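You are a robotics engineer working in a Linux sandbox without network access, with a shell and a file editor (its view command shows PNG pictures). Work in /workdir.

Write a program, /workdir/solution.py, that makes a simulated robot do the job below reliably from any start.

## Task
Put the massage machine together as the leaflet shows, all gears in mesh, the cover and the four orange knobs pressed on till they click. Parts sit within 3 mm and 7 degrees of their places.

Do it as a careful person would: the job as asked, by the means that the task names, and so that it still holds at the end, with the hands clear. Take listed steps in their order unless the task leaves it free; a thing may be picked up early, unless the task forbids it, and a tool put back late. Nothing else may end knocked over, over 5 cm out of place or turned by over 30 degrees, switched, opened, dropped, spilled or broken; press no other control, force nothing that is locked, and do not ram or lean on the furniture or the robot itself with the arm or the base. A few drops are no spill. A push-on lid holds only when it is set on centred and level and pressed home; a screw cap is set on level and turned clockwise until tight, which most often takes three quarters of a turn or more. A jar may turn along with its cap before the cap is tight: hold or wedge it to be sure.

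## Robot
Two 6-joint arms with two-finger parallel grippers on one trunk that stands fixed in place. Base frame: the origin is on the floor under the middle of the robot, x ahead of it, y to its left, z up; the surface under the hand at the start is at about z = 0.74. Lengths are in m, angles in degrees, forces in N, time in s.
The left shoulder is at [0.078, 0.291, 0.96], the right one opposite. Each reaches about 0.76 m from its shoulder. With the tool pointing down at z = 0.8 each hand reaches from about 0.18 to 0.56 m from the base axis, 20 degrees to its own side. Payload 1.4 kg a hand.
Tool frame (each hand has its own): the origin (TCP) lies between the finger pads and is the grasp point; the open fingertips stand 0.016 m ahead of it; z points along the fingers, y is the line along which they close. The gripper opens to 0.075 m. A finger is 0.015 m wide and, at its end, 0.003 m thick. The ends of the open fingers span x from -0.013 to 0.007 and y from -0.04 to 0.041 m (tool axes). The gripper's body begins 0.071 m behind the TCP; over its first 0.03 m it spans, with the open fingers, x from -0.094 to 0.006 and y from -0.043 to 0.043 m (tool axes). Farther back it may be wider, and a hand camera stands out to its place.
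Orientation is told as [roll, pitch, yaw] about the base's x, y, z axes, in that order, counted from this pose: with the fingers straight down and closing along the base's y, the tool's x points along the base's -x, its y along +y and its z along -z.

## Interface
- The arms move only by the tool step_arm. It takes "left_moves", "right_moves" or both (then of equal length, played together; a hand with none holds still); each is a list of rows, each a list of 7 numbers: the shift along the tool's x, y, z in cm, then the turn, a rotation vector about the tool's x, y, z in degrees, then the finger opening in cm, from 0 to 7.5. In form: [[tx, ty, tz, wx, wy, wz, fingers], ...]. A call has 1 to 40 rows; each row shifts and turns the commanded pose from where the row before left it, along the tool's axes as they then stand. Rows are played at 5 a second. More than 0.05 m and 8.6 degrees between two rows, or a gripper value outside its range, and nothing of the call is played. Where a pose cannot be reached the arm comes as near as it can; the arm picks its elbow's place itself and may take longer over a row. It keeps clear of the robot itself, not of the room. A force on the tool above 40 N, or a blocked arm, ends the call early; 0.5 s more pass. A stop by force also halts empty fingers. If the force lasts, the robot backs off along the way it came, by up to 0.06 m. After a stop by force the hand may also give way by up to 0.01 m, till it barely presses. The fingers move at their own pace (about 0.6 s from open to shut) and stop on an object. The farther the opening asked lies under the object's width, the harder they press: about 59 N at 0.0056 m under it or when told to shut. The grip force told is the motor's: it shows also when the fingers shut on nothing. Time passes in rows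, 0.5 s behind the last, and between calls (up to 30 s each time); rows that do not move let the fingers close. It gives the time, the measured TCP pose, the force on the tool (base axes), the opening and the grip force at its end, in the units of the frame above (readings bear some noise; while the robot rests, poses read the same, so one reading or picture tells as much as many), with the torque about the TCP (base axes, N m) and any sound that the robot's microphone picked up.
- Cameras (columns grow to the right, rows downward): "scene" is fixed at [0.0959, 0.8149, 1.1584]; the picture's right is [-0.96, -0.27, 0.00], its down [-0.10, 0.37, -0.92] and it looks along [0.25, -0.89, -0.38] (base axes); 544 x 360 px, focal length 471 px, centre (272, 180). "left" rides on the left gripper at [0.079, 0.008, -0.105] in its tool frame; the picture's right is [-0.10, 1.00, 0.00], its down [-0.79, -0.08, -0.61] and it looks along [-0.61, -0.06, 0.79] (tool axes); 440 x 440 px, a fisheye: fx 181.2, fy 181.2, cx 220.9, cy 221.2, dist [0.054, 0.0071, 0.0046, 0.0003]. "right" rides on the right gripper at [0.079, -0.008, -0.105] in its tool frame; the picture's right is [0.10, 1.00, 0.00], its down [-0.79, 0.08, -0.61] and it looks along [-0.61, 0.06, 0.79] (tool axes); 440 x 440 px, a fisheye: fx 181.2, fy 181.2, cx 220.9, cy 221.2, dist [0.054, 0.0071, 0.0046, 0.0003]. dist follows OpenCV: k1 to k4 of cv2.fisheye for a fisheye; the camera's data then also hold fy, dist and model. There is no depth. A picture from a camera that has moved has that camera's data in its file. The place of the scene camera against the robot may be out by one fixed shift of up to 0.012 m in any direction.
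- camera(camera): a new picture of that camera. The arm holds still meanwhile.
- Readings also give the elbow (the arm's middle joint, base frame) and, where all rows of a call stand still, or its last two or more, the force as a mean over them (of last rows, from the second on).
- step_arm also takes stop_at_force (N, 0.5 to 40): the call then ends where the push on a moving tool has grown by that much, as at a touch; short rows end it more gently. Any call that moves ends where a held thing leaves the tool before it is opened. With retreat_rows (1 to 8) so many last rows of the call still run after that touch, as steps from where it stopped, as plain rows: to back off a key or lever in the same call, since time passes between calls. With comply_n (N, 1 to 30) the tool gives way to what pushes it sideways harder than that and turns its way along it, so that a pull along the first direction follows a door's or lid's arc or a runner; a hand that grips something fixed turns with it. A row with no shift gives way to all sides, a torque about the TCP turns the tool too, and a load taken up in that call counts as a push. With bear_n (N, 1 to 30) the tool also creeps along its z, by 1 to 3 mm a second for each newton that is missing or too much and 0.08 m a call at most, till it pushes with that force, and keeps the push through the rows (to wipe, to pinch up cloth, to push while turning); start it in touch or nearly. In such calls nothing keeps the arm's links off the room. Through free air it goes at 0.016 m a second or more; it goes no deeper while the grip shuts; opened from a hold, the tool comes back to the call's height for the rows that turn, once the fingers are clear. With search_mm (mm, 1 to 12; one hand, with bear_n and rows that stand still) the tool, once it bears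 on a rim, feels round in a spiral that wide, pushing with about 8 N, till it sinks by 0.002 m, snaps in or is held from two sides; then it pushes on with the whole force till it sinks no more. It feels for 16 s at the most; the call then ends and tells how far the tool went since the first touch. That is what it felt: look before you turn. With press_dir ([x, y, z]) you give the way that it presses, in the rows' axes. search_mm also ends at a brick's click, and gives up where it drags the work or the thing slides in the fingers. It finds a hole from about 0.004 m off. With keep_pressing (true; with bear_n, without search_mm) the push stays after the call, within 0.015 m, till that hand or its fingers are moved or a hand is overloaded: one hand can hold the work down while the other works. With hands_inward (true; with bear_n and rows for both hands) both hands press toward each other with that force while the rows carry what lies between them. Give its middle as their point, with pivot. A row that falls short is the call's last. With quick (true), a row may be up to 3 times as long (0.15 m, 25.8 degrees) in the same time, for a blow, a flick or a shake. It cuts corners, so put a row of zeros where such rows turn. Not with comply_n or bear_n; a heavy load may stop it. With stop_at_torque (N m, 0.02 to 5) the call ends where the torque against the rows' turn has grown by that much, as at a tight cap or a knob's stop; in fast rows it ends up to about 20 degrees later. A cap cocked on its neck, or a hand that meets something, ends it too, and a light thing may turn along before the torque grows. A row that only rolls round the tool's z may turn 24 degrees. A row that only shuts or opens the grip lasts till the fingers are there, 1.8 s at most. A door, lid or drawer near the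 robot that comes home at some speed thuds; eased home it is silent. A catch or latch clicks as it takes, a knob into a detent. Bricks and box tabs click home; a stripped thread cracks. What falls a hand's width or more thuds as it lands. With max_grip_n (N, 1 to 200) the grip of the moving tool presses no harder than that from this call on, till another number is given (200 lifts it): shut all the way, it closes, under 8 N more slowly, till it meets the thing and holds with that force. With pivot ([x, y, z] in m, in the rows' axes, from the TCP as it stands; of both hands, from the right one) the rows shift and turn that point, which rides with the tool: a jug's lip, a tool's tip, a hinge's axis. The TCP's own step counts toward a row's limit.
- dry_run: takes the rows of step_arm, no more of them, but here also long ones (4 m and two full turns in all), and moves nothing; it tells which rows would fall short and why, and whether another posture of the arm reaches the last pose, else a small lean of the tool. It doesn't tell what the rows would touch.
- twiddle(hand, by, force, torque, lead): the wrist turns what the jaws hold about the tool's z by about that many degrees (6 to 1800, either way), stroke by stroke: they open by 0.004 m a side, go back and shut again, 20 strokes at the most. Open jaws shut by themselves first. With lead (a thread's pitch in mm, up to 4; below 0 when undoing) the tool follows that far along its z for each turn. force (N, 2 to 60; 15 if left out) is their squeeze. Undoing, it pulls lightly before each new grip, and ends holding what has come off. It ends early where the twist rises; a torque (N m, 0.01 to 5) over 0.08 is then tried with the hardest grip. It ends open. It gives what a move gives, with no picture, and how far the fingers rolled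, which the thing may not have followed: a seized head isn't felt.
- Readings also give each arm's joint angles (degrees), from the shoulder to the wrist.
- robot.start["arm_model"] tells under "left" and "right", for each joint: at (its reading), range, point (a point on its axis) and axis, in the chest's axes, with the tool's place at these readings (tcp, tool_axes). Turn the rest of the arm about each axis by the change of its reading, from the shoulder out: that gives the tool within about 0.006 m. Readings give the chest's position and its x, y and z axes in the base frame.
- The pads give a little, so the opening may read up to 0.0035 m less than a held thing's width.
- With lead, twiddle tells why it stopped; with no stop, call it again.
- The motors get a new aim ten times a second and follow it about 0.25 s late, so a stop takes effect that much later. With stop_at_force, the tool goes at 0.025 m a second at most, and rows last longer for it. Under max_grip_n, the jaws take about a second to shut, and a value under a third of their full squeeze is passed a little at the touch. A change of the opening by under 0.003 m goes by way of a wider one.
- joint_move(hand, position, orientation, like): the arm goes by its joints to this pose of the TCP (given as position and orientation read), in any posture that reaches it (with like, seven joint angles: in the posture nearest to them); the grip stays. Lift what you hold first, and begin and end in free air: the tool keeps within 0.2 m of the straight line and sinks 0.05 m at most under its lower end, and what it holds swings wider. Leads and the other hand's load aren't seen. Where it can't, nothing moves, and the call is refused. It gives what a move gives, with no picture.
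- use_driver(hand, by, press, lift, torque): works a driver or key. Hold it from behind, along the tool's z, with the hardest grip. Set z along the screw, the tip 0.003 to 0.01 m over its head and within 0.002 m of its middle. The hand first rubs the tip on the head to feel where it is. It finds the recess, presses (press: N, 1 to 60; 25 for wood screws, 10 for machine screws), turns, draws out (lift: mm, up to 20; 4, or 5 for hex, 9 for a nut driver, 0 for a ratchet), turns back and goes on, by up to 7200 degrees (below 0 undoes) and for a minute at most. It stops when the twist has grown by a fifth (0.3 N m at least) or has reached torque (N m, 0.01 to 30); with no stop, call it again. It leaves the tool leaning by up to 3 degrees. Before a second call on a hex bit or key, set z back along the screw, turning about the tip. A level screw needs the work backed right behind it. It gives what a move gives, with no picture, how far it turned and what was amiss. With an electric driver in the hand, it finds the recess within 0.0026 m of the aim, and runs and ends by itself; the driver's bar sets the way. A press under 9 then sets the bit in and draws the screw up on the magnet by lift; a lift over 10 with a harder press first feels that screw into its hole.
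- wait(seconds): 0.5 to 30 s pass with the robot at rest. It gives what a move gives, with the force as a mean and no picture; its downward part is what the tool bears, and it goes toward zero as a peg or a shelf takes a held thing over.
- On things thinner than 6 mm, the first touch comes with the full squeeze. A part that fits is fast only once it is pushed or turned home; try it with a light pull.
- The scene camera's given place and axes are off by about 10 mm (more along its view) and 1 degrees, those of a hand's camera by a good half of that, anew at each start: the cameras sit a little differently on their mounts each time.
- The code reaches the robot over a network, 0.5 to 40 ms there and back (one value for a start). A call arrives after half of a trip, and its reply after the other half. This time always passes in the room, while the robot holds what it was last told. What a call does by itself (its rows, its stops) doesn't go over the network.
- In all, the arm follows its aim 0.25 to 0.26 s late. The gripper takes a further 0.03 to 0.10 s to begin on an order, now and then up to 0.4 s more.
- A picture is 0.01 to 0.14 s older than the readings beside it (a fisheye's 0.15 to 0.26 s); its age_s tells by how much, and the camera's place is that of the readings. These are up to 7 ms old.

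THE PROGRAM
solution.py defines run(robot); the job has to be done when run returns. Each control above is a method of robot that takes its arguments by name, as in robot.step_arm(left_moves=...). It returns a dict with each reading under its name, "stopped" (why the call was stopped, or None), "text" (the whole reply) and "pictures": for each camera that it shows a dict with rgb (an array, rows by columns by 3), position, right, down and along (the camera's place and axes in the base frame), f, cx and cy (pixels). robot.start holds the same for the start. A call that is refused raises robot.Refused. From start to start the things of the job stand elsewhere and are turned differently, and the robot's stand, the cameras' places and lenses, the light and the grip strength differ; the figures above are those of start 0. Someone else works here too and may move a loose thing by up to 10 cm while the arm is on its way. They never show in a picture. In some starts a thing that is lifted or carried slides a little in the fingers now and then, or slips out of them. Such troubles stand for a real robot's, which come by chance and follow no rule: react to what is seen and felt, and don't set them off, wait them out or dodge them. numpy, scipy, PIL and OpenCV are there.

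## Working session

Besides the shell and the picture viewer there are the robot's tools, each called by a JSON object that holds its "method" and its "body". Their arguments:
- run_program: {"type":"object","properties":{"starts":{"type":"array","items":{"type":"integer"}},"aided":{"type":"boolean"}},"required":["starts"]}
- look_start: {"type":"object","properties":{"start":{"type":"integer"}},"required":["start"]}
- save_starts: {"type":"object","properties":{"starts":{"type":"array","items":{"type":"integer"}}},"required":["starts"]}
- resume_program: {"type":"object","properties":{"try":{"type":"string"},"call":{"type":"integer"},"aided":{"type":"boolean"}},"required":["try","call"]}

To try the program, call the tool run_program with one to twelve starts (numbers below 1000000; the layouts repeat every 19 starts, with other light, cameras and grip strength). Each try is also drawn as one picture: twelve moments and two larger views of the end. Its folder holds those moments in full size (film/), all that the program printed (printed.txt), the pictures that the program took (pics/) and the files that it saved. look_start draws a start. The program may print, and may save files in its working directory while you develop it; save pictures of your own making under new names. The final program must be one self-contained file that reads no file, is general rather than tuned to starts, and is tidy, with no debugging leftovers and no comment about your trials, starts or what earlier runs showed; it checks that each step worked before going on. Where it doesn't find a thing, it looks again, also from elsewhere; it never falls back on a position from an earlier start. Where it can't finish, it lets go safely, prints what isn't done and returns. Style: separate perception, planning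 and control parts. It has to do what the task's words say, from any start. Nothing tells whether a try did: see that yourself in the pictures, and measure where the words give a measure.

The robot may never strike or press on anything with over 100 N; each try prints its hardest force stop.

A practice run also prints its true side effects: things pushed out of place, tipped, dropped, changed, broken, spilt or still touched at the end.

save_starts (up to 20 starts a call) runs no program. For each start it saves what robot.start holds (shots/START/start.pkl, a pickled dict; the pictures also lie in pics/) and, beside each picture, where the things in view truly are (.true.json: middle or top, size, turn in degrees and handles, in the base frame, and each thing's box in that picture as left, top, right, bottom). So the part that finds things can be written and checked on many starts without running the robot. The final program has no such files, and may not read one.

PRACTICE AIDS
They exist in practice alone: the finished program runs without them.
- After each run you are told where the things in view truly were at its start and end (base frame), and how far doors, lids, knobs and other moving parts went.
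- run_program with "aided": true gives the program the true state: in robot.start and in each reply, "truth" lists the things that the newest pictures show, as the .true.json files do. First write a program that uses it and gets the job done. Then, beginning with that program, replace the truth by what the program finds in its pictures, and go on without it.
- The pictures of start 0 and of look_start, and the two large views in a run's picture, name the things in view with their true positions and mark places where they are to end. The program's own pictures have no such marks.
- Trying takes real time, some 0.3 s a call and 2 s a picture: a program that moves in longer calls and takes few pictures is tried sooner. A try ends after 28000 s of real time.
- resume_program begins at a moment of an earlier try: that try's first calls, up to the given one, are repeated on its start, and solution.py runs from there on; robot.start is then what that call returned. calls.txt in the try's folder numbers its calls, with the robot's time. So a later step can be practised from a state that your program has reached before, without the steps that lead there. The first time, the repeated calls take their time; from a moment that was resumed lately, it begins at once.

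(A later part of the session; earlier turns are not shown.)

{"method": "run_program", "body": {"starts": [193,194,195,196,197,198,199,200,201,202,203,204]}}

```text
start 193: the program ran to its end; ended at 1215 s after 728 calls; force stops 0; side effects: none; picture: runs/045_start193/film.png
truly, at the start (base frame, m): machine housing middle [0.312, 0.049, 0.765], turned -88.0 degrees; gear motor middle [0.435, 0.051, 0.76], turned -83.0 degrees; battery pack middle [0.544, -0.244, 0.757], turned -5.0 degrees; idler gear middle [0.474, 0.216, 0.75], turned -73.0 degrees; drive gear middle [0.463, 0.127, 0.761], turned -75.0 degrees; kneading disc middle [0.352, 0.252, 0.751], turned -90.0 degrees; idler gear middle [0.445, -0.233, 0.75], turned -77.0 degrees; drive gear middle [0.458, -0.144, 0.761], turned -114.0 degrees; kneading disc middle [0.225, 0.304, 0.751], turned -17.0 degrees; massage knob middle [0.537, 0.279, 0.753], turned -67.0 degrees; massage knob middle [0.179, 0.14, 0.753], turned 106.0 degrees; massage knob middle [0.206, 0.213, 0.753], turned 65.0 degrees; massage knob middle [0.188, -0.021, 0.753], turned 20.0 degrees; machine cover middle [0.267, -0.185, 0.752], turned 4.0 degrees; machine leaflet middle [0.642, 0.023, 0.873], turned -84.0 degrees
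truly, at the end (base frame, m): machine housing middle [0.338, 0.025, 0.765], turned -90.0 degrees; kneading disc middle [0.338, 0.085, 0.809], turned -91.0 degrees; kneading disc middle [0.338, -0.035, 0.809], turned 7.0 degrees; massage knob middle [0.338, 0.057, 0.819], turned 142.0 degrees; massage knob middle [0.164, 0.082, 0.753], turned 105.0 degrees; massage knob middle [0.31, -0.038, 0.819], turned -98.0 degrees; massage knob middle [0.339, 0.114, 0.819], turned -102.0 degrees; machine cover middle [0.338, 0.025, 0.798], turned -90.0 degrees; green plug middle [0.409, -0.624, 0.748], turned 1.0 degrees; black plug middle [0.493, -0.626, 0.748], turned 1.0 degrees; yellow plug middle [0.579, -0.624, 0.748], turned 179.0 degrees
Trying again, because the knob was not gripped.
Trying again, because the knob is no longer in its place.
Trying again, because no knob was found within reach.
Trying again, because no knob was found within reach.
Trying again, because no knob was found within reach.
Trying again, because no knob was found within reach.
Trying again, because no knob was found within reach.
Trying again, because no knob was found within reach.
Trying again, because no knob was found within reach.
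Trying again, because no knob was found within reach.
Stopped, because no knob was found within reach. Not in place: knob.

start 194: the program ran to its end; ended at 509 s after 353 calls; force stops 0; side effects: none; picture: runs/045_start194/film.png
truly, at the start (base frame, m): machine housing middle [0.409, 0.04, 0.765], turned -89.0 degrees; gear motor middle [0.568, -0.154, 0.76], turned 102.0 degrees; battery pack middle [0.632, -0.214, 0.757], turned -175.0 degrees; idler gear middle [0.41, 0.362, 0.75], turned 154.0 degrees; drive gear middle [0.535, 0.332, 0.761], turned -59.0 degrees; kneading disc middle [0.445, 0.218, 0.751], turned -90.0 degrees; idler gear middle [0.549, -0.1, 0.75], turned -175.0 degrees; drive gear middle [0.55, 0.007, 0.761], turned 110.0 degrees; kneading disc middle [0.33, 0.215, 0.751], turned -87.0 degrees; massage knob middle [0.55, 0.146, 0.753], turned -13.0 degrees; massage knob middle [0.274, 0.11, 0.753], turned 75.0 degrees; massage knob middle [0.282, 0.036, 0.753], turned 95.0 degrees; massage knob middle [0.284, -0.049, 0.753], turned 77.0 degrees; machine cover middle [0.384, -0.227, 0.752], turned 83.0 degrees; green plug middle [0.509, -0.624, 0.748], turned 1.0 degrees; black plug middle [0.593, -0.626, 0.748], turned 1.0 degrees
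truly, at the end (base frame, m): machine housing middle [0.409, 0.04, 0.765], turned -89.0 degrees; kneading disc middle [0.41, -0.021, 0.809], turned -172.0 degrees; kneading disc middle [0.409, 0.101, 0.809], turned -90.0 degrees; massage knob middle [0.438, -0.017, 0.819], turned -55.0 degrees; massage knob middle [0.409, 0.129, 0.819], turned 74.0 degrees; massage knob middle [0.382, -0.025, 0.819], turned -113.0 degrees; massage knob middle [0.409, 0.072, 0.819], turned 153.0 degrees; machine cover middle [0.409, 0.04, 0.798], turned 90.0 degrees; green plug middle [0.509, -0.624, 0.748], turned 1.0 degrees; black plug middle [0.593, -0.626, 0.748], turned 1.0 degrees

start 195: the program ran to its end; ended at 642 s after 419 calls; force stops 0; side effects: none; picture: runs/045_start195/film.png
truly, at the start (base frame, m): machine housing middle [0.345, 0.038, 0.765], turned -89.0 degrees; gear motor middle [0.556, 0.249, 0.76], turned 15.0 degrees; battery pack middle [0.552, -0.145, 0.757], turned -63.0 degrees; idler gear middle [0.492, 0.287, 0.75], turned -76.0 degrees; drive gear middle [0.49, 0.115, 0.761], turned -37.0 degrees; kneading disc middle [0.395, 0.31, 0.751], turned 100.0 degrees; idler gear middle [0.511, -0.234, 0.75], turned -158.0 degrees; drive gear middle [0.457, -0.121, 0.761], turned 1.0 degrees; kneading disc middle [0.264, 0.22, 0.751], turned -90.0 degrees; massage knob middle [0.22, 0.142, 0.753], turned 160.0 degrees; massage knob middle [0.262, 0.302, 0.753], turned -34.0 degrees; massage knob middle [0.231, 0.079, 0.753], turned -49.0 degrees; massage knob middle [0.382, 0.214, 0.753], turned -113.0 degrees; machine cover middle [0.351, -0.288, 0.752], turned -2.0 degrees; machine leaflet middle [0.699, 0.025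, 0.873], turned -93.0 degrees
truly, at the end (base frame, m): machine housing middle [0.345, 0.038, 0.765], turned -89.0 degrees; kneading disc middle [0.345, 0.099, 0.809], turned -87.0 degrees; kneading disc middle [0.345, -0.022, 0.809], turned -171.0 degrees; massage knob middle [0.374, -0.018, 0.819], turned 131.0 degrees; massage knob middle [0.346, 0.071, 0.819], turned -153.0 degrees; massage knob middle [0.317, -0.026, 0.819], turned 83.0 degrees; massage knob middle [0.344, 0.128, 0.819], turned 159.0 degrees; machine cover middle [0.345, 0.038, 0.798], turned -90.0 degrees; green plug middle [0.459, -0.624, 0.748], turned 1.0 degrees; black plug middle [0.543, -0.626, 0.748], turned 1.0 degrees
Trying again, because a part slipped out of the right hand.

start 196: the program ran to its end; ended at 726 s after 464 calls; force stops 0; side effects: none; picture: runs/045_start196/film.png
truly, at the start (base frame, m): machine housing middle [0.461, -0.01, 0.765], turned -90.0 degrees; gear motor middle [0.584, 0.042, 0.76], turned -81.0 degrees; battery pack middle [0.647, -0.002, 0.757], turned -110.0 degrees; idler gear middle [0.548, 0.138, 0.75], turned 16.0 degrees; drive gear middle [0.631, 0.133, 0.761], turned -99.0 degrees; kneading disc middle [0.53, 0.233, 0.751], turned 8.0 degrees; idler gear middle [0.607, -0.247, 0.75], turned -40.0 degrees; drive gear middle [0.6, -0.08, 0.761], turned -90.0 degrees; kneading disc middle [0.378, 0.179, 0.751], turned -93.0 degrees; massage knob middle [0.393, 0.257, 0.753], turned -176.0 degrees; massage knob middle [0.345, 0.018, 0.753], turned -24.0 degrees; massage knob middle [0.637, -0.186, 0.753], turned -41.0 degrees; massage knob middle [0.324, -0.108, 0.753], turned -160.0 degrees; machine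 cover middle [0.434, -0.29, 0.752], turned -20.0 degrees
truly, at the end (base frame, m): machine housing middle [0.461, -0.01, 0.765], turned -90.0 degrees; kneading disc middle [0.461, -0.07, 0.809], turned 6.0 degrees; kneading disc middle [0.461, 0.051, 0.809], turned 93.0 degrees; massage knob middle [0.46, 0.079, 0.819], turned 98.0 degrees; massage knob middle [0.433, -0.073, 0.819], turned -176.0 degrees; massage knob middle [0.489, -0.068, 0.819], turned -26.0 degrees; massage knob middle [0.463, 0.022, 0.819], turned 125.0 degrees; machine cover middle [0.461, -0.01, 0.798], turned -90.0 degrees; green plug middle [0.559, -0.674, 0.748], turned 1.0 degrees
Trying again, because the motor slipped out of the fingers.

start 197: the program ran to its end; ended at 691 s after 429 calls; force stops 0; side effects: none; picture: runs/045_start197/film.png
truly, at the start (base frame, m): machine housing middle [0.453, -0.203, 0.765], turned -88.0 degrees; gear motor middle [0.631, 0.106, 0.76], turned 128.0 degrees; battery pack middle [0.611, -0.067, 0.757], turned 3.0 degrees; idler gear middle [0.492, 0.171, 0.75], turned -112.0 degrees; drive gear middle [0.614, 0.015, 0.761], turned 0.0 degrees; kneading disc middle [0.488, 0.025, 0.751], turned -90.0 degrees; idler gear middle [0.595, -0.143, 0.75], turned 126.0 degrees; drive gear middle [0.719, -0.43, 0.761], turned -105.0 degrees; kneading disc middle [0.372, 0.089, 0.751], turned -68.0 degrees; massage knob middle [0.313, -0.175, 0.753], turned 87.0 degrees; massage knob middle [0.398, -0.015, 0.753], turned 37.0 degrees; massage knob middle [0.33, -0.002, 0.753], turned 56.0 degrees; massage knob middle [0.32, -0.119, 0.753], turned -129.0 degrees; machine cover middle [0.474, -0.443, 0.752],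 turned 171.0 degrees
truly, at the end (base frame, m): machine housing middle [0.453, -0.203, 0.765], turned -88.0 degrees; gear motor middle [0.48, -0.187, 0.767], turned 75.0 degrees; battery pack middle [0.41, -0.204, 0.764], turned 93.0 degrees; idler gear middle [0.453, -0.218, 0.777], turned 150.0 degrees; kneading disc middle [0.455, -0.263, 0.809], turned -168.0 degrees; idler gear middle [0.452, -0.188, 0.777], turned 108.0 degrees; drive gear middle [0.45, -0.143, 0.788], turned 91.0 degrees; kneading disc middle [0.45, -0.143, 0.809], turned 89.0 degrees; massage knob middle [0.45, -0.114, 0.819], turned 70.0 degrees; massage knob middle [0.45, -0.171, 0.819], turned 113.0 degrees; massage knob middle [0.427, -0.269, 0.819], turned 62.0 degrees; massage knob middle [0.482, -0.257, 0.819], turned 131.0 degrees; machine cover middle [0.453, -0.203, 0.798], turned 92.0 degrees

start 198: the program ran to its end; ended at 511 s after 357 calls; force stops 0; side effects: none; picture: runs/045_start198/film.png
truly, at the start (base frame, m): machine housing middle [0.311, -0.06, 0.765], turned -90.0 degrees; gear motor middle [0.472, -0.017, 0.76], turned -95.0 degrees; battery pack middle [0.503, -0.25, 0.757], turned 111.0 degrees; idler gear middle [0.443, 0.209, 0.75], turned -81.0 degrees; drive gear middle [0.458, 0.115, 0.761], turned -32.0 degrees; kneading disc middle [0.338, 0.125, 0.751], turned -90.0 degrees; idler gear middle [0.506, -0.322, 0.75], turned 123.0 degrees; drive gear middle [0.467, -0.174, 0.761], turned -91.0 degrees; kneading disc middle [0.227, 0.135, 0.751], turned -102.0 degrees; massage knob middle [0.238, 0.24, 0.753], turned -2.0 degrees; massage knob middle [0.191, -0.021, 0.753], turned 100.0 degrees; massage knob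 middle [0.281, -0.206, 0.753], turned -147.0 degrees; massage knob middle [0.21, -0.328, 0.753], turned 80.0 degrees; machine cover middle [0.349, -0.371, 0.752], turned 73.0 degrees; machine leaflet middle [0.639, 0.045, 0.873], turned -95.0 degrees
truly, at the end (base frame, m): machine housing middle [0.311, -0.06, 0.765], turned -90.0 degrees; kneading disc middle [0.311, 0.0, 0.809], turned -90.0 degrees; kneading disc middle [0.31, -0.12, 0.809], turned -172.0 degrees; massage knob middle [0.282, -0.124, 0.819], turned 131.0 degrees; massage knob middle [0.311, 0.029, 0.819], turned -6.0 degrees; massage knob middle [0.311, -0.028, 0.819], turned 16.0 degrees; massage knob middle [0.339, -0.116, 0.819], turned 79.0 degrees; machine cover middle [0.311, -0.06, 0.798], turned 90.0 degrees; green plug middle [0.409, -0.724, 0.748], turned 1.0 degrees; black plug middle [0.493, -0.726, 0.748], turned 1.0 degrees

start 199: the program ran to its end; ended at 843 s after 461 calls; force stops 0; side effects: none; picture: runs/045_start199/film.png
truly, at the start (base frame, m): machine housing middle [0.508, -0.111, 0.765], turned -88.0 degrees; gear motor middle [0.363, 0.058, 0.76], turned 20.0 degrees; battery pack middle [0.694, -0.258, 0.757], turned 179.0 degrees; idler gear middle [0.446, 0.069, 0.75], turned 137.0 degrees; drive gear middle [0.653, 0.149, 0.761], turned -177.0 degrees; kneading disc middle [0.657, 0.01, 0.751], turned -82.0 degrees; idler gear middle [0.708, -0.386, 0.75], turned 59.0 degrees; drive gear middle [0.662, -0.116, 0.761], turned -20.0 degrees; kneading disc middle [0.418, 0.21, 0.751], turned 115.0 degrees; massage knob middle [0.368, -0.076, 0.753], turned 85.0 degrees; massage knob middle [0.573, 0.176, 0.753], turned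 -153.0 degrees; massage knob middle [0.377, -0.14, 0.753], turned 106.0 degrees; massage knob middle [0.381, -0.205, 0.753], turned 81.0 degrees; machine cover middle [0.511, -0.377, 0.752], turned -14.0 degrees
truly, at the end (base frame, m): machine housing middle [0.508, -0.111, 0.765], turned -88.0 degrees; kneading disc middle [0.511, -0.17, 0.809], turned -173.0 degrees; kneading disc middle [0.506, -0.051, 0.809], turned 93.0 degrees; massage knob middle [0.507, -0.079, 0.819], turned -78.0 degrees; massage knob middle [0.482, -0.174, 0.819], turned -153.0 degrees; massage knob middle [0.539, -0.167, 0.819], turned 120.0 degrees; massage knob middle [0.504, -0.022, 0.819], turned 159.0 degrees; machine cover middle [0.508, -0.111, 0.798], turned -88.0 degrees

start 200: the program ran to its end; ended at 678 s after 434 calls; force stops 0; side effects: none; picture: runs/045_start200/film.png
truly, at the start (base frame, m): machine housing middle [0.411, -0.01, 0.765], turned -90.0 degrees; gear motor middle [0.553, 0.002, 0.76], turned -104.0 degrees; battery pack middle [0.541, -0.241, 0.757], turned -22.0 degrees; idler gear middle [0.434, 0.274, 0.75], turned 170.0 degrees; drive gear middle [0.591, 0.273, 0.761], turned 75.0 degrees; kneading disc middle [0.431, 0.179, 0.751], turned -94.0 degrees; idler gear middle [0.49, -0.171, 0.75], turned 59.0 degrees; drive gear middle [0.596, -0.086, 0.761], turned -72.0 degrees; kneading disc middle [0.312, 0.213, 0.751], turned -172.0 degrees; massage knob middle [0.593, 0.197, 0.753], turned 128.0 degrees; massage knob middle [0.296, 0.06, 0.753], turned 34.0 degrees; massage knob middle [0.292, -0.043, 0.753], turned 85.0 degrees; massage knob middle [0.281, -0.118, 0.753], turned 74.0 degrees; machine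 cover middle [0.347, -0.296, 0.752], turned 174.0 degrees
truly, at the end (base frame, m): machine housing middle [0.411, -0.01, 0.765], turned -90.0 degrees; kneading disc middle [0.411, 0.051, 0.809], turned -91.0 degrees; kneading disc middle [0.41, -0.07, 0.809], turned -169.0 degrees; massage knob middle [0.382, -0.076, 0.819], turned 130.0 degrees; massage knob middle [0.438, -0.065, 0.819], turned -132.0 degrees; massage knob middle [0.412, 0.079, 0.819], turned 141.0 degrees; massage knob middle [0.41, 0.022, 0.819], turned 148.0 degrees; machine cover middle [0.411, -0.01, 0.798], turned 90.0 degrees; green plug middle [0.509, -0.674, 0.748], turned 1.0 degrees
Trying again, because the motor was not gripped.
Trying again, because the motor is not between the fingers.
Trying again, because no motor was found within reach.

start 201: the program ran to its end; ended at 565 s after 379 calls; force stops 0; side effects: none; picture: runs/045_start201/film.png
truly, at the start (base frame, m): machine housing middle [0.454, -0.046, 0.765], turned -90.0 degrees; gear motor middle [0.588, -0.023, 0.76], turned -39.0 degrees; battery pack middle [0.723, -0.332, 0.757], turned 137.0 degrees; idler gear middle [0.59, 0.192, 0.75], turned -105.0 degrees; drive gear middle [0.615, 0.108, 0.761], turned -29.0 degrees; kneading disc middle [0.479, 0.175, 0.751], turned -101.0 degrees; idler gear middle [0.619, -0.3, 0.75], turned -91.0 degrees; drive gear middle [0.635, -0.114, 0.761], turned -78.0 degrees; kneading disc middle [0.37, 0.125, 0.751], turned -90.0 degrees; massage knob middle [0.33, 0.018, 0.753], turned 69.0 degrees; massage knob middle [0.317, -0.058, 0.753], turned 122.0 degrees; massage knob middle [0.372, 0.201, 0.753], turned 88.0 degrees; massage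 knob middle [0.335, -0.13, 0.753], turned 145.0 degrees; machine cover middle [0.46, -0.278, 0.752], turned 9.0 degrees
truly, at the end (base frame, m): machine housing middle [0.455, -0.046, 0.765], turned -90.0 degrees; kneading disc middle [0.454, -0.106, 0.809], turned -169.0 degrees; kneading disc middle [0.454, 0.015, 0.809], turned -90.0 degrees; massage knob middle [0.454, -0.013, 0.819], turned 159.0 degrees; massage knob middle [0.454, 0.044, 0.819], turned 32.0 degrees; massage knob middle [0.482, -0.101, 0.819], turned 74.0 degrees; massage knob middle [0.426, -0.111, 0.819], turned 117.0 degrees; machine cover middle [0.455, -0.046, 0.798], turned -90.0 degrees

start 202: the program ran to its end; ended at 567 s after 383 calls; force stops 0; side effects: none; picture: runs/045_start202/film.png
truly, at the start (base frame, m): machine housing middle [0.367, -0.024, 0.765], turned -94.0 degrees; gear motor middle [0.553, 0.021, 0.76], turned 173.0 degrees; battery pack middle [0.495, -0.13, 0.757], turned -163.0 degrees; idler gear middle [0.551, 0.106, 0.75], turned 120.0 degrees; drive gear middle [0.488, 0.291, 0.761], turned -159.0 degrees; kneading disc middle [0.383, 0.175, 0.751], turned -95.0 degrees; idler gear middle [0.491, -0.198, 0.75], turned 143.0 degrees; drive gear middle [0.644, -0.268, 0.761], turned -59.0 degrees; kneading disc middle [0.251, 0.182, 0.751], turned -92.0 degrees; massage knob middle [0.394, 0.26, 0.753], turned 55.0 degrees; massage knob middle [0.525, 0.171, 0.753], turned -96.0 degrees; massage knob middle [0.222, -0.021, 0.753], turned 101.0 degrees; massage knob middle [0.224, -0.178, 0.753], turned 31.0 degrees; machine cover middle [0.347, -0.289, 0.752], turned 92.0 degrees; machine leaflet middle [0.697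, 0.015, 0.873], turned -91.0 degrees
truly, at the end (base frame, m): machine housing middle [0.367, -0.024, 0.765], turned -94.0 degrees; kneading disc middle [0.372, 0.037, 0.809], turned -92.0 degrees; kneading disc middle [0.363, -0.084, 0.809], turned -178.0 degrees; massage knob middle [0.371, 0.008, 0.819], turned -10.0 degrees; massage knob middle [0.373, 0.065, 0.819], turned 126.0 degrees; massage knob middle [0.334, -0.085, 0.819], turned 20.0 degrees; massage knob middle [0.391, -0.083, 0.819], turned 41.0 degrees; machine cover middle [0.367, -0.024, 0.798], turned 86.0 degrees; green plug middle [0.459, -0.674, 0.748], turned 1.0 degrees; black plug middle [0.543, -0.676, 0.748], turned 1.0 degrees
Trying again, because the left hand was stopped: out of reach.

start 203: the program ran to its end; ended at 558 s after 377 calls; force stops 0; side effects: none; picture: runs/045_start203/film.png
truly, at the start (base frame, m): machine housing middle [0.361, -0.01, 0.765], turned -90.0 degrees; gear motor middle [0.545, 0.192, 0.76], turned 43.0 degrees; battery pack middle [0.494, -0.338, 0.757], turned -88.0 degrees; idler gear middle [0.498, -0.071, 0.75], turned 83.0 degrees; drive gear middle [0.509, 0.093, 0.761], turned -95.0 degrees; kneading disc middle [0.42, 0.329, 0.751], turned 179.0 degrees; idler gear middle [0.595, -0.289, 0.75], turned 113.0 degrees; drive gear middle [0.508, -0.163, 0.761], turned -35.0 degrees; kneading disc middle [0.257, 0.177, 0.751], turned -89.0 degrees; massage knob middle [0.339, 0.301, 0.753], turned -147.0 degrees; massage knob middle [0.382, 0.15, 0.753], turned -13.0 degrees; massage knob middle [0.226, -0.018, 0.753], turned -35.0 degrees; massage knob middle [0.248, -0.086, 0.753], turned 96.0 degrees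; machine cover middle [0.324, -0.217, 0.752], turned -2.0 degrees; machine leaflet middle [0.697, 0.056, 0.873], turned -89.0 degrees
truly, at the end (base frame, m): machine housing middle [0.361, -0.01, 0.765], turned -90.0 degrees; kneading disc middle [0.36, -0.07, 0.809], turned -171.0 degrees; kneading disc middle [0.361, 0.05, 0.809], turned 91.0 degrees; massage knob middle [0.362, 0.021, 0.819], turned 136.0 degrees; massage knob middle [0.361, 0.078, 0.819], turned -163.0 degrees; massage knob middle [0.332, -0.075, 0.819], turned 59.0 degrees; massage knob middle [0.389, -0.066, 0.819], turned -175.0 degrees; machine cover middle [0.361, -0.01, 0.798], turned -90.0 degrees; green plug middle [0.459, -0.674, 0.748], turned 1.0 degrees; black plug middle [0.543, -0.676, 0.748], turned 1.0 degrees

start 204: the program ran to its end; ended at 488 s after 342 calls; force stops 0; side effects: none; picture: runs/045_start204/film.png
truly, at the start (base frame, m): machine housing middle [0.405, 0.078, 0.765], turned -91.0 degrees; gear motor middle [0.518, 0.092, 0.76], turned -108.0 degrees; battery pack middle [0.574, -0.128, 0.757], turned 83.0 degrees; idler gear middle [0.585, 0.072, 0.75], turned -58.0 degrees; drive gear middle [0.579, 0.201, 0.761], turned -91.0 degrees; kneading disc middle [0.484, 0.302, 0.751], turned -178.0 degrees; idler gear middle [0.628, -0.219, 0.75], turned -59.0 degrees; drive gear middle [0.564, -0.019, 0.761], turned 174.0 degrees; kneading disc middle [0.407, 0.439, 0.751], turned 173.0 degrees; massage knob middle [0.333, 0.321, 0.753], turned 57.0 degrees; massage knob middle [0.277, 0.204, 0.753], turned -166.0 degrees; massage knob middle [0.28, 0.113, 0.753], turned 117.0 degrees; massage knob middle [0.276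, 0.028, 0.753], turned 103.0 degrees; machine cover middle [0.37, -0.148, 0.752], turned -3.0 degrees; machine leaflet middle [0.755, 0.074, 0.873], turned -82.0 degrees
truly, at the end (base frame, m): machine housing middle [0.403, 0.142, 0.765], turned -91.0 degrees; kneading disc middle [0.404, 0.203, 0.809], turned -90.0 degrees; kneading disc middle [0.403, 0.082, 0.809], turned -174.0 degrees; massage knob middle [0.404, 0.175, 0.819], turned -19.0 degrees; massage knob middle [0.431, 0.085, 0.819], turned -46.0 degrees; massage knob middle [0.374, 0.079, 0.819], turned -108.0 degrees; massage knob middle [0.404, 0.232, 0.819], turned 71.0 degrees; machine cover middle [0.403, 0.142, 0.798], turned 89.0 degrees; green plug middle [0.509, -0.574, 0.748], turned 1.0 degrees; black plug middle [0.593, -0.576, 0.748], turned 1.0 degrees
```

View /workdir/runs/045_start193/film.png

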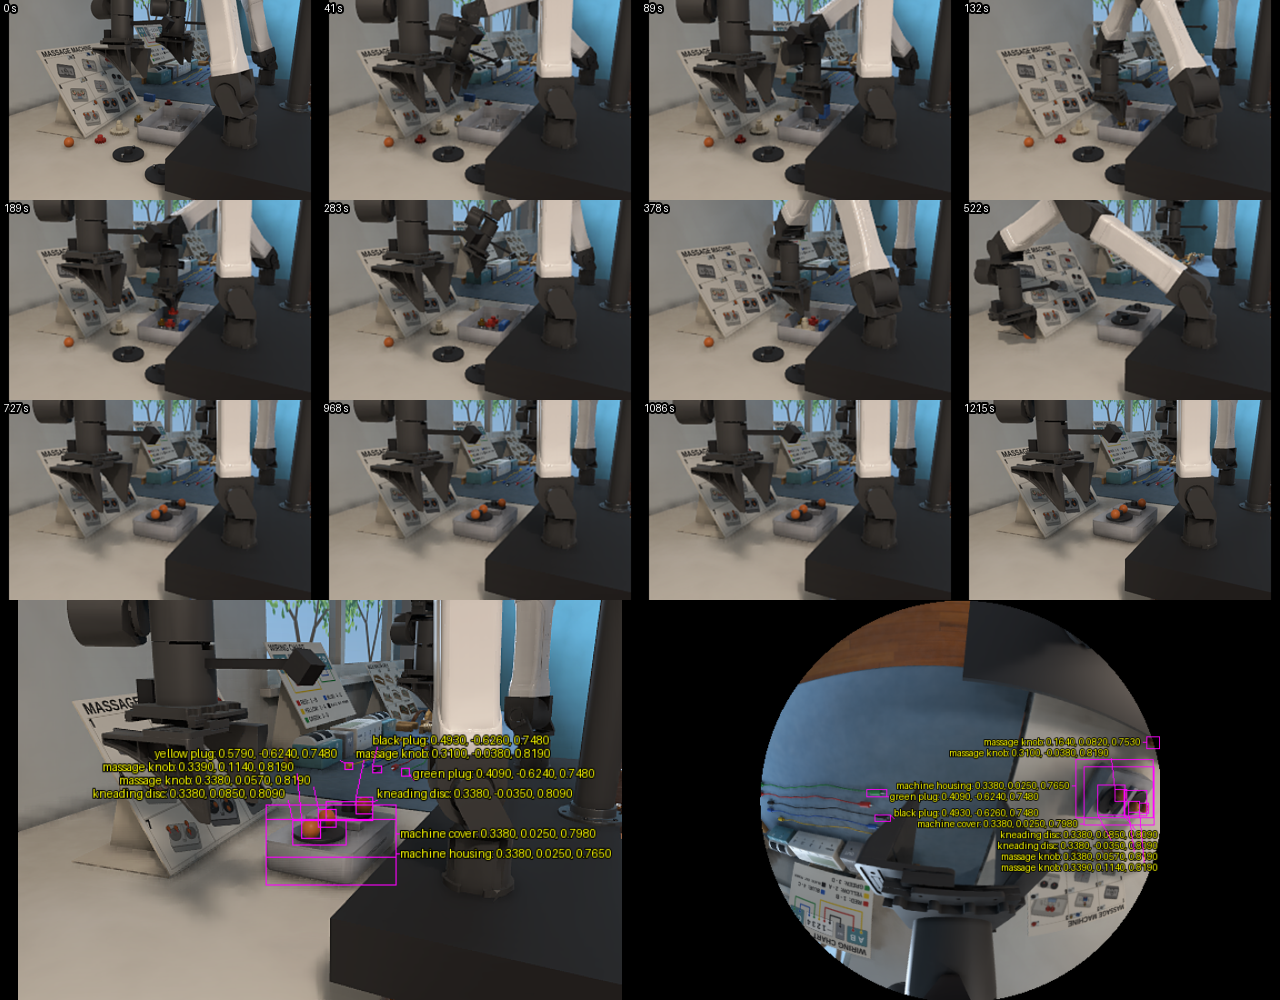

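```bash
cd /workdir; cat src/70_job.py; ls runs/045_start193; wc -l runs/045_start193/calls.txt; paste -d'\n' tmp/spur0.out tmp/spur1.out | cut -c1-220 | uniq -u
```

```text
# ----------------------------------------------------------------------------
# The job: look round, then fetch, put in and check one part after the other
# ----------------------------------------------------------------------------
SETBACKS, SURVEYS = 8, 9  # so many may come in one step of the leaflet


class Job:
    def __init__(self, robot):
        self.scene = Scene()
        self.planner = Planner(self.scene)
        self.hands = Hands(robot, self.scene, self.planner)
        self.steps = leaflet_steps()
        self.plan, self.failed, self.surveys = None, [], 0
        self.home = None  # where the machine stood before it was first slid aside

    def find_all(self):
        """Looks round, and again from elsewhere while a part is missing that no stray one may be hiding."""
        views = []
        for pattern in (SURVEY, OUTSKIRTS, SURVEY):
            self.surveys += 1
            views = self.hands.survey(views, pattern)
            if not any(map(self.scene.missing, KINDS)) or any(part.astray for part in self.scene.loose):
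                break

    def choose(self, plans, kind):
        """The best of the plans that the robot finds clear of its own body."""
        def cost(plan):
            return plan.cost + 0.3 * (plan.hand in self.hands.parked) + 2 * sum(map(plan.is_like, self.failed))

        for plan in sorted(plans, key=cost):
            arm = self.hands.arms[plan.hand]
            self.hands.make_way(arm)
            if arm.can_pass(self.planner.outline(plan)):
                return plan
        raise Unreached(f"no {kind.name} was found within reach")

    def fetch(self, kind, make_plans):
        """Takes a part to its seat, or to a stop on its way there."""
        for _ in range(4):
            plan = self.choose(make_plans(), kind)
            if self.hands.inspect(plan):
                break
        else:
            raise Trouble(f"the {kind.name} does not keep its place")
        self.plan = plan
        self.hands.pick(plan)
        if plan.stops:
            self.hands.set_down(plan, plan.stops)
        else:
            Insertion(self.hands, plan).run()
        self.plan = None

    def parts_for(self, seat):
        """The parts that may fill a seat. One that has gone astray comes first, as it may lie in the way."""
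        parts = [part for part in self.scene.loose if part.kind.name == seat.kind.name]
        return [part for part in parts if part.astray] or parts

    def plans_for(self, seat):
        return [plan for part in self.parts_for(seat) for plan in self.planner.ranked(part, seat)[:40]]

    def make_room(self, seat):
        """Slides the machine aside for a part that it hems in."""
        parts = self.parts_for(seat)
        if parts and self.home is None:
            self.home = self.scene.housing
        self.hands.slide(self.choose(parts and self.planner.making_room(parts, seat, self.home), seat.kind))

    def fill(self, seat):
        """Brings a part to the seat, by way of some stops on the table if it needs them."""
        for _ in range(6):
            try:
                if seat.part is None:
                    self.fetch(seat.kind, functools.partial(self.plans_for, seat))
            except Unreached:
                self.make_room(seat)
        if seat.part is None:
            raise Trouble(f"the {seat.kind.name} gets no nearer to its seat")

    def clear_the_way(self):
        """Moves those discs and knobs to freer spots that the finished machine would put out of reach."""
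        for index in (-2, -1):
            seat = self.steps[index][0]
            ahead = [other for step in self.steps[:len(self.steps) + index + 1] for other in step
                     if other is not seat and other.part is None]
            later = Planner(self.scene.foreseen(ahead, seat.kind))
            for part in [part for part in self.scene.loose if part.kind is seat.kind]:
                if not later.can_take(part):
                    with contextlib.suppress(Unreached):
                        self.fetch(seat.kind, functools.partial(self.planner.via_table, part, seat, later))

    def check_discs(self):
        """Turns back the discs that have been dragged round while their knobs were pressed on."""
        for seat in self.steps[-2]:
            with contextlib.suppress(Unreached):
                self.hands.true_up(self.choose(self.planner.by_knobs(seat), KNOB), seat)

    def free_hand(self):
        """Gives up the plan that a setback has interrupted."""
        if self.plan is not None:
            self.hands.give_up(self.plan)
            self.failed.append(self.plan)
            self.plan = None

    def do_step(self, seats):
        """Fills the seats of one step of the leaflet, and starts anew after a setback."""
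        lost, self.surveys = not self.scene.machine_found, 0
        for setback in itertools.count():
            try:
                self.free_hand()
                if lost:
                    self.find_all()
                    lost = False
                if seats[0].kind in (DRIVE, COVER) and setback < 5:
                    self.clear_the_way()
                for seat in np.roll(seats, -setback):
                    self.fill(seat)
                if not self.left_to_do():
                    self.check_discs()
                break
            except Trouble as trouble:
                if setback == SETBACKS or self.surveys >= SURVEYS:
                    raise
                print(f"Trying again, because {trouble}.")
                lost = lost or isinstance(trouble, Lost) or setback % 3 == 2
        if not all(seat.done for seat in seats):
            raise Trouble(f"a {seats[0].kind.name} cannot be pressed home")

    def withdraw(self):
        """Lets go of what is still held, and takes both hands away."""
        for action in (self.free_hand, *[functools.partial(self.hands.park, arm) for arm in self.hands.arms.values()]):
            try:
                action()
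            except Trouble as trouble:
                print(f"Could not withdraw fully, because {trouble}.")

    def left_to_do(self):
        return [seat.kind.name for seats in self.steps for seat in seats if not seat.done]


def run(robot):
    job = Job(robot)
    try:
        for seats in job.steps:
            job.do_step(seats)
    except Trouble as trouble:
        print(f"Stopped, because {trouble}. Not in place: {', '.join(job.left_to_do())}.")
    finally:
        job.withdraw()
calls.txt
film
film.png
pics
printed.txt
solution.py
728 runs/045_start193/calls.txt
(22, 5, 1) batR10 motL0 idlL0 idlR0 knoL20*(7) driL0 driR0 covR10 disL0 disL0 knoL0 knoL0 knoL0 knoL-4
(22, 5, 1) batR0 motL0 idlL0 idlR0 knoL20*(7) driL0 driR0 covR10 disL0 disL0 knoL0 knoL0 knoL0 knoL-4
(22, 18, 1) batR10 motL0 idlL0 idlR0 knoR-4* driR0 driL0 covR0 disL10 disL0 knoR0 knoL10 knoL0 knoL-8
(22, 18, 1) batR10 motL0 idlL0 idlR0 knoR-4* driR0 driL0 covR0 disL10 disL0 knoR0 knoL10 knoL0 knoR-4
h 0 (17, 'housing', [458.0, -67.0], 13) batR30* batL10 motL30 idlL20 idlR30 driR30 driL40* driR0 covR10 disL10 disL30 knoL10 knoR10 knoR0 knoL0* knoR10 80s
h 0 (17, 'housing', [458.0, -67.0], 13) batR30* batL10 motL30 idlL20 idlR30 driR30 driL40* driR0 covR10 disL10 disL30 knoL10 knoR10 knoR0 knoL0* knoR10 73s
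h 1 (5, 'housing', [327.0, -46.0], 21) batR10 motL10 idlR0 idlL0 driR0 driL10 covR0 disL0 disL10 knoL0 knoL0 knoR0 knoR-8 16s
h 1 (5, 'housing', [327.0, -46.0], 21) batR-8 motL10 idlR0 idlL0 driR0 driL10 covR0 disL0 disL10 knoL0 knoL0 knoR0 knoR-8 19s
h 2 (16, 'housing', [424.0, 100.0], 12) batR10 motL10 idlL0 idlR20 driR30 driR40* driR20 covR20 disL0 disL10 knoL0 knoL0 knoL0 knoL10 30s
h 2 (16, 'housing', [424.0, 100.0], 12) batR10 motL10 idlL0 idlR20 driR30 driR40* driR20 covR20 disL0 disL10 knoL0 knoL0 knoL0 knoL10 29s
h 3 (16, 'housing', [391.0, 83.0], 25) batR10 motL0 idlL0 idlR20 driL30 driR50* driL20 covR20 disL0 disL0 knoL0 knoL10 knoR10 knoR10 35s
h 3 (16, 'housing', [391.0, 83.0], 25) batR10 motL0 idlL0 idlR20 driL30 driR50* driL20 covR20 disL0 disL0 knoL0 knoL10 knoR10 knoR10 38s
h 4 (18, 'housing', [334.0, -109.0], 21) batR0 motR0 idlR0 idlL10 driR0 driL0 covR0 disR10 disL10 knoR0 knoL20 knoR-8 knoR-8 10s
h 4 (18, 'housing', [334.0, -109.0], 21) batR0 motR0 idlR0 idlL10 driR0 driL0 covR0 disR10 disL10 knoR0 knoL20 knoR-4 knoR-4 10s
h 5 (12, 'housing', [313.0, -6.0], 13) batR0 motL20 idlR0 idlL10 driL0 driR30 covR0 disL0 disL0 knoL0 knoL0 knoL-8 SLIDE[35. -9.]R0@(0, 38)h-4(4.0) knoR-4 68s
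h 5 (12, 'housing', [313.0, -6.0], 13) batR0 motL20 idlR0 idlL10 driL0 driR30 covR0 disL0 disL0 knoL0 knoL0 knoL-8 SLIDE[35. -9.]R0@(0, 38)h-4(4.0) knoR-4 65s
h 6 (6, 'housing', [464.0, -61.0], 22) SLIDE[-25.  25.]R0@(108.75, 0)h0(1.3) batR50*(7) batR10 motL30 idlL20 idlR20 driR30 driL30 covR10 disL10 disL30 knoL10 knoR10 knoR30 knoL40* knoR10 90s
h 6 (6, 'housing', [464.0, -61.0], 22) SLIDE[-25.  25.]R0@(108.75, 0)h0(1.3) batR50*(7) batR10 motL30 idlL20 idlR20 driR30 driL30 covR10 disL10 disL30 knoL10 knoR10 knoR30 knoL40* knoR10 88s
```

```bash
cd /workdir; sed -n 1,3p runs/045_start193/calls.txt | cut -c1-300; ls runs/045_start193/pics | head -5; ls runs/045_start193/pics | wc -l; ls runs/045_start193/film; cat dev/harness.py; cat dev/sum.py
```

```text
1 0.4 s camera
2 1.2 s camera
3 4.9 s step_arm
000_left.json
000_left.png
000_right.json
000_right.png
000_scene.json
468
00_0s.png
01_41s.png
02_89s.png
03_132s.png
04_189s.png
05_283s.png
06_378s.png
07_522s.png
08_727s.png
09_968s.png
10_1086s.png
11_1215s.png
import pickle, os, time, traceback, builtins
np.set_printoptions(precision=1,suppress=True,linewidth=200)
def print(*a,**k):
    with open('dev.txt','a') as f: builtins.print(*a,**k,file=f)
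U=np.array([1,1,1,57.3,57.3,57.3])
class Logged:
    def __init__(s,robot): s._r=robot; s.start=robot.start; s.Refused=robot.Refused; s.log=[('start',{},robot.start)]; s.notes=[]
    def __getattr__(s,name):
        if name.startswith('__'): raise AttributeError(name)
        def f(**k):
            r=getattr(s._r,name)(**k); s.log.append((name,k,r))
            extra={a:b for a,b in r.items() if not a.startswith(('left_','right_','chest','left joints','right joints')) and a not in('text','time','pictures','truth','taken') and not a.startswith('stopped in') and b is not None}
            if name!='dry_run' and extra or name=='dry_run' and 'would fall' in r['text']: print(f"  #{len(s.log)-1} t{r.get('time')}",name,{a:b for a,b in k.items() if 'moves' not in a and a!='press_dir'},str(extra)[:230])
            return r
        return f
    def note(s,**k): s.notes.append(dict(k,call=len(s.log)-1))
    def save(s): pickle.dump((s.log,s.notes),open('log.pkl','wb'))
WORD={'battery':'battery','motor':'motor','idler':'idler','drive gear':'drive','cover':'cover','disc':'disc','knob':'knob'}
def true_rel(job,kind,near):
    "true place of the part of this kind nearest to `near` (housing frame)"
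    T=job.rig.reply.get('truth') or []
    H=[t for t in T if 'housing' in t['name']]
    if H: job.trueH=flat(H[0]['centre'][0]*1e3,H[0]['centre'][1]*1e3,H[0]['yaw']*DEG)
    if not T or not hasattr(job,'trueH'): return None
    C=[(apply(inv(job.trueH),np.array(t['centre'])*1e3)-(0,0,t['size'][2]*500),t) for t in T if WORD[kind.name] in t['name']]
    if not C: return None
    c,t=min(C,key=lambda c:np.linalg.norm(c[0]-near[:3,3]))
    return np.r_[c-near[:3,3],wrap(t['yaw']*DEG-yaw_of(job.trueH)-yaw_of(near),kind.period)/DEG,t['tilt']]
def wrap_method(cls,name,after=None,before=None):
    old=getattr(cls,name)
    def new(self,*a,**k):
        if before: before(self,*a,**k)
        r=old(self,*a,**k)
        if after: after(self,r,*a,**k)
        return r
    setattr(cls,name,new)
JOB=[None]
def ncall(): return len(JOB[0].rig.robot.log)-1
def held_line(job,arm,tag):
    ins=getattr(job,'ins',None)
    if arm.load is None or ins is None or ins.turn is None: return
    g=ins.goal
    m=inv(job.scene.housing)@arm.tool@arm.load.place
    e=np.r_[m[:3,3]-g[:3,3],change(pose(g[:3,:3]),pose(m[:3,:3]))[3:]/DEG]
    print(f'  #{ncall()} {tag} est',e,'true',true_rel(job,arm.load.kind,g) if tag[:4] in('look','held') else '','F',np.array(arm._value('wrist_force')),'w%.1f'%arm.opening)
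def after_look(job,r,arm,*a,**k):
    job.rig.robot.note(kind='look',hand=arm.hand,q=arm.q,play=arm.play,pose=r[0].pose,tool=arm.tool,housing=job.scene.housing,seen=r[1],opening=arm.opening,gains=arm.gains,
        load=arm.load and (arm.load.kind.name,arm.load.place),mounted=[(p.kind.name,p.place) for p in job.scene.mounted],loose=[(p.kind.name,p.place) for p in job.scene.loose])
    held_line(job,arm,'look' if r[1] else 'look(no machine)')
wrap_method(Hands,'look',after_look)
wrap_method(Scene,'see_held',lambda s,r,p,arm:held_line(JOB[0],arm,'held' if r else 'held(not seen)'))
wrap_method(Scene,'see_gripped',lambda s,r,p,arm:print(f'  #{ncall()} gripped',r,'w%.1f'%arm.opening,arm.load.place[:3,3]))
wrap_method(Scene,'see_loose',lambda s,r,p,part,k:print(f'  #{ncall()} loose',r,part.place[:2,3],round(yaw_of(part.place)/DEG),'true-est',true_rel(JOB[0],part.kind,inv(s.housing)@part.place)))
wrap_method(Scene,'take_stock',lambda s,r,*a:print('stock',[(p.kind.name[:3],*p.place[:2,3].round().astype(int).tolist()) for p in s.loose],'housing',s.housing[:2,3],round(yaw_of(s.housing)/DEG),'missing',[k.name for k in KINDS if s.missing(k)]))
wrap_method(Scene,'see_disc_turn',lambda s,r,p,d:print(f'  #{ncall()} disc turn %.1f -> %.1f'%(d.y0/DEG,yaw_of(d.place)/DEG),'true-est',true_rel(JOB[0],DISC,d.place)),lambda s,p,d:setattr(d,'y0',yaw_of(d.place)))
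wrap_method(Arm,'trim',lambda arm,r,tool,*a,**k:print(f'  #{ncall()} trim',arm.miss0,'->',(arm.tool@shift(z=16)-tool@shift(z=16))[:3,3],change(tool,arm.tool)[3:]/DEG,'n',ncall()-arm.n0),
    lambda arm,tool,*a,**k:arm.__dict__.update(n0=ncall(),miss0=(arm.tool@shift(z=16)-tool@shift(z=16))[:3,3]))
wrap_method(Arm,'bear',lambda arm,r,*a,**k:held_line(JOB[0],arm,'bear%g%s'%(a[0],'w' if len(a)>2 else '')))
wrap_method(Part,'weigh_turn',lambda s,r,p,f:s.kind is DRIVE and print('  votes',s.votes))
def before_pick(job,plan):
    job.ins=None;job.plan=plan
    print(f"#{ncall()} t{job.rig.reply['time']:.0f} PICK {plan.part.kind.name} {plan.hand} lean {plan.lean/DEG:.0f} heading {wrap(plan.heading)/DEG:.0f} width {plan.grip.width} cost {plan.cost:.1f}",'via table' if plan.stops else '')
wrap_method(Hands,'pick',None,before_pick)
def before_grip(arm,opening,**k):
    if opening==0 and not JOB[0].ins: print(f'  #{ncall()} at grasp',change(JOB[0].plan.grasp(),arm.tool)[:2],'z %.1f'%(arm.tool-JOB[0].plan.grasp())[2,3])
wrap_method(Arm,'grip',None,before_grip)
wrap_method(Insertion,'__init__',lambda s,r,*a:setattr(JOB[0],'ins',s))
wrap_method(Scene,'see_in_seat',lambda s,r,p,kind,goal:print(f'  #{ncall()} home?' if any(a.load for a in JOB[0].rig.arms.values()) else 'DONE',kind.name,None if r is None else change(goal,r)*U,'true',true_rel(JOB[0],kind,goal)))
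wrap_method(Insertion,'press',None,lambda s,f:print('PRESS',f))
wrap_method(Hands,'__init__',lambda job,r,*a:JOB.__setitem__(0,job))
_run=run
def run(robot):
    robot=Logged(robot)
    try: _run(robot)
    except Exception: print(traceback.format_exc());builtins.print('CRASH')
    finally: robot.save()
wrap_method(Scene,'seek_dropped',lambda s,r,*a:print('STRAYS',s.dropped.kind.name,[('astray' if p.astray else 'table','F'*(p.kind is FALLEN),apply(inv(s.housing),p.place[:3,3]).round().tolist(),round(tilt_of(p.place)/DEG)) for p in s.loose]))
def before_slide(job,plan):
    before_pick(job,plan);print('SLIDE by',(plan.stops[0]-job.scene.housing)[:2,3],'at',plan.grip.at,'from',job.scene.housing[:2,3],'%.1f'%(yaw_of(job.scene.housing)/DEG))
wrap_method(Hands,'slide',lambda job,r,plan:print(f'  #{ncall()} slid: off stop',change(plan.stops[0],job.scene.housing)*U),before_slide)
def before_true(job,plan,seat):
    before_pick(job,plan);print('TRUE UP at',np.array(plan.grip.at),'want %.1f'%(yaw_of(seat.drawn)/DEG))
wrap_method(Hands,'true_up',None,before_true)
import sys,glob,re
run=int(sys.argv[1])
for d in sorted(glob.glob(f'/workdir/runs/{run:03d}_start*'),key=lambda d:int(d.split('start')[1])):
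    if sys.argv[2:] and d.split('start')[1] not in sys.argv[2:]: continue
    o=[]
    try: lines=open(d+'/dev.txt').read().split('\n')
    except OSError: continue
    for l in lines:
        m=re.match(r'#(\d+) t(\d+) PICK (\w+).*?(left|right) lean (-?\d+).*width ([\d.]+)',l)
        if m: o.append(f" {m[3][:3]}{m[4][0].upper()}{m[5]}{'w' if m[6]=='52' else ''}{'*' if 'via' in l else ''}:")
        elif re.search(r'bear\d+w',l): o.append('w')
        elif re.search(r'bear\d+',l): o.append('b')
        elif "'snap'" in l or "'click'" in l: o.append('!')
        elif "'heard'" in l or 'stopped' in l: o.append('<'+l.split()[0]+l[l.rfind('{'):][:70]+'>')
        elif 'no machine' in l: o.append('n')
        elif 'held(not' in l: o.append('h')
        elif 'gripped False' in l: o.append('g')
        elif 'loose False' in l: o.append('l')
        elif l.startswith('DONE'): o.append('?' if 'None' in l else '')
        elif l.startswith('PRESS'): o.append('p')
        elif l.startswith(('SETBACK','Trying','Stopped','Could not','Traceback')) or 'Error' in l: o.append(' ['+l.replace('Trying again, because ','')[:70]+']')
        elif l.startswith('stock') and not l.endswith('[]'): o.append(' {'+l[l.rfind('missing'):]+'}')
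    print(d.split('start')[1]+':',''.join(o)[:900])
```

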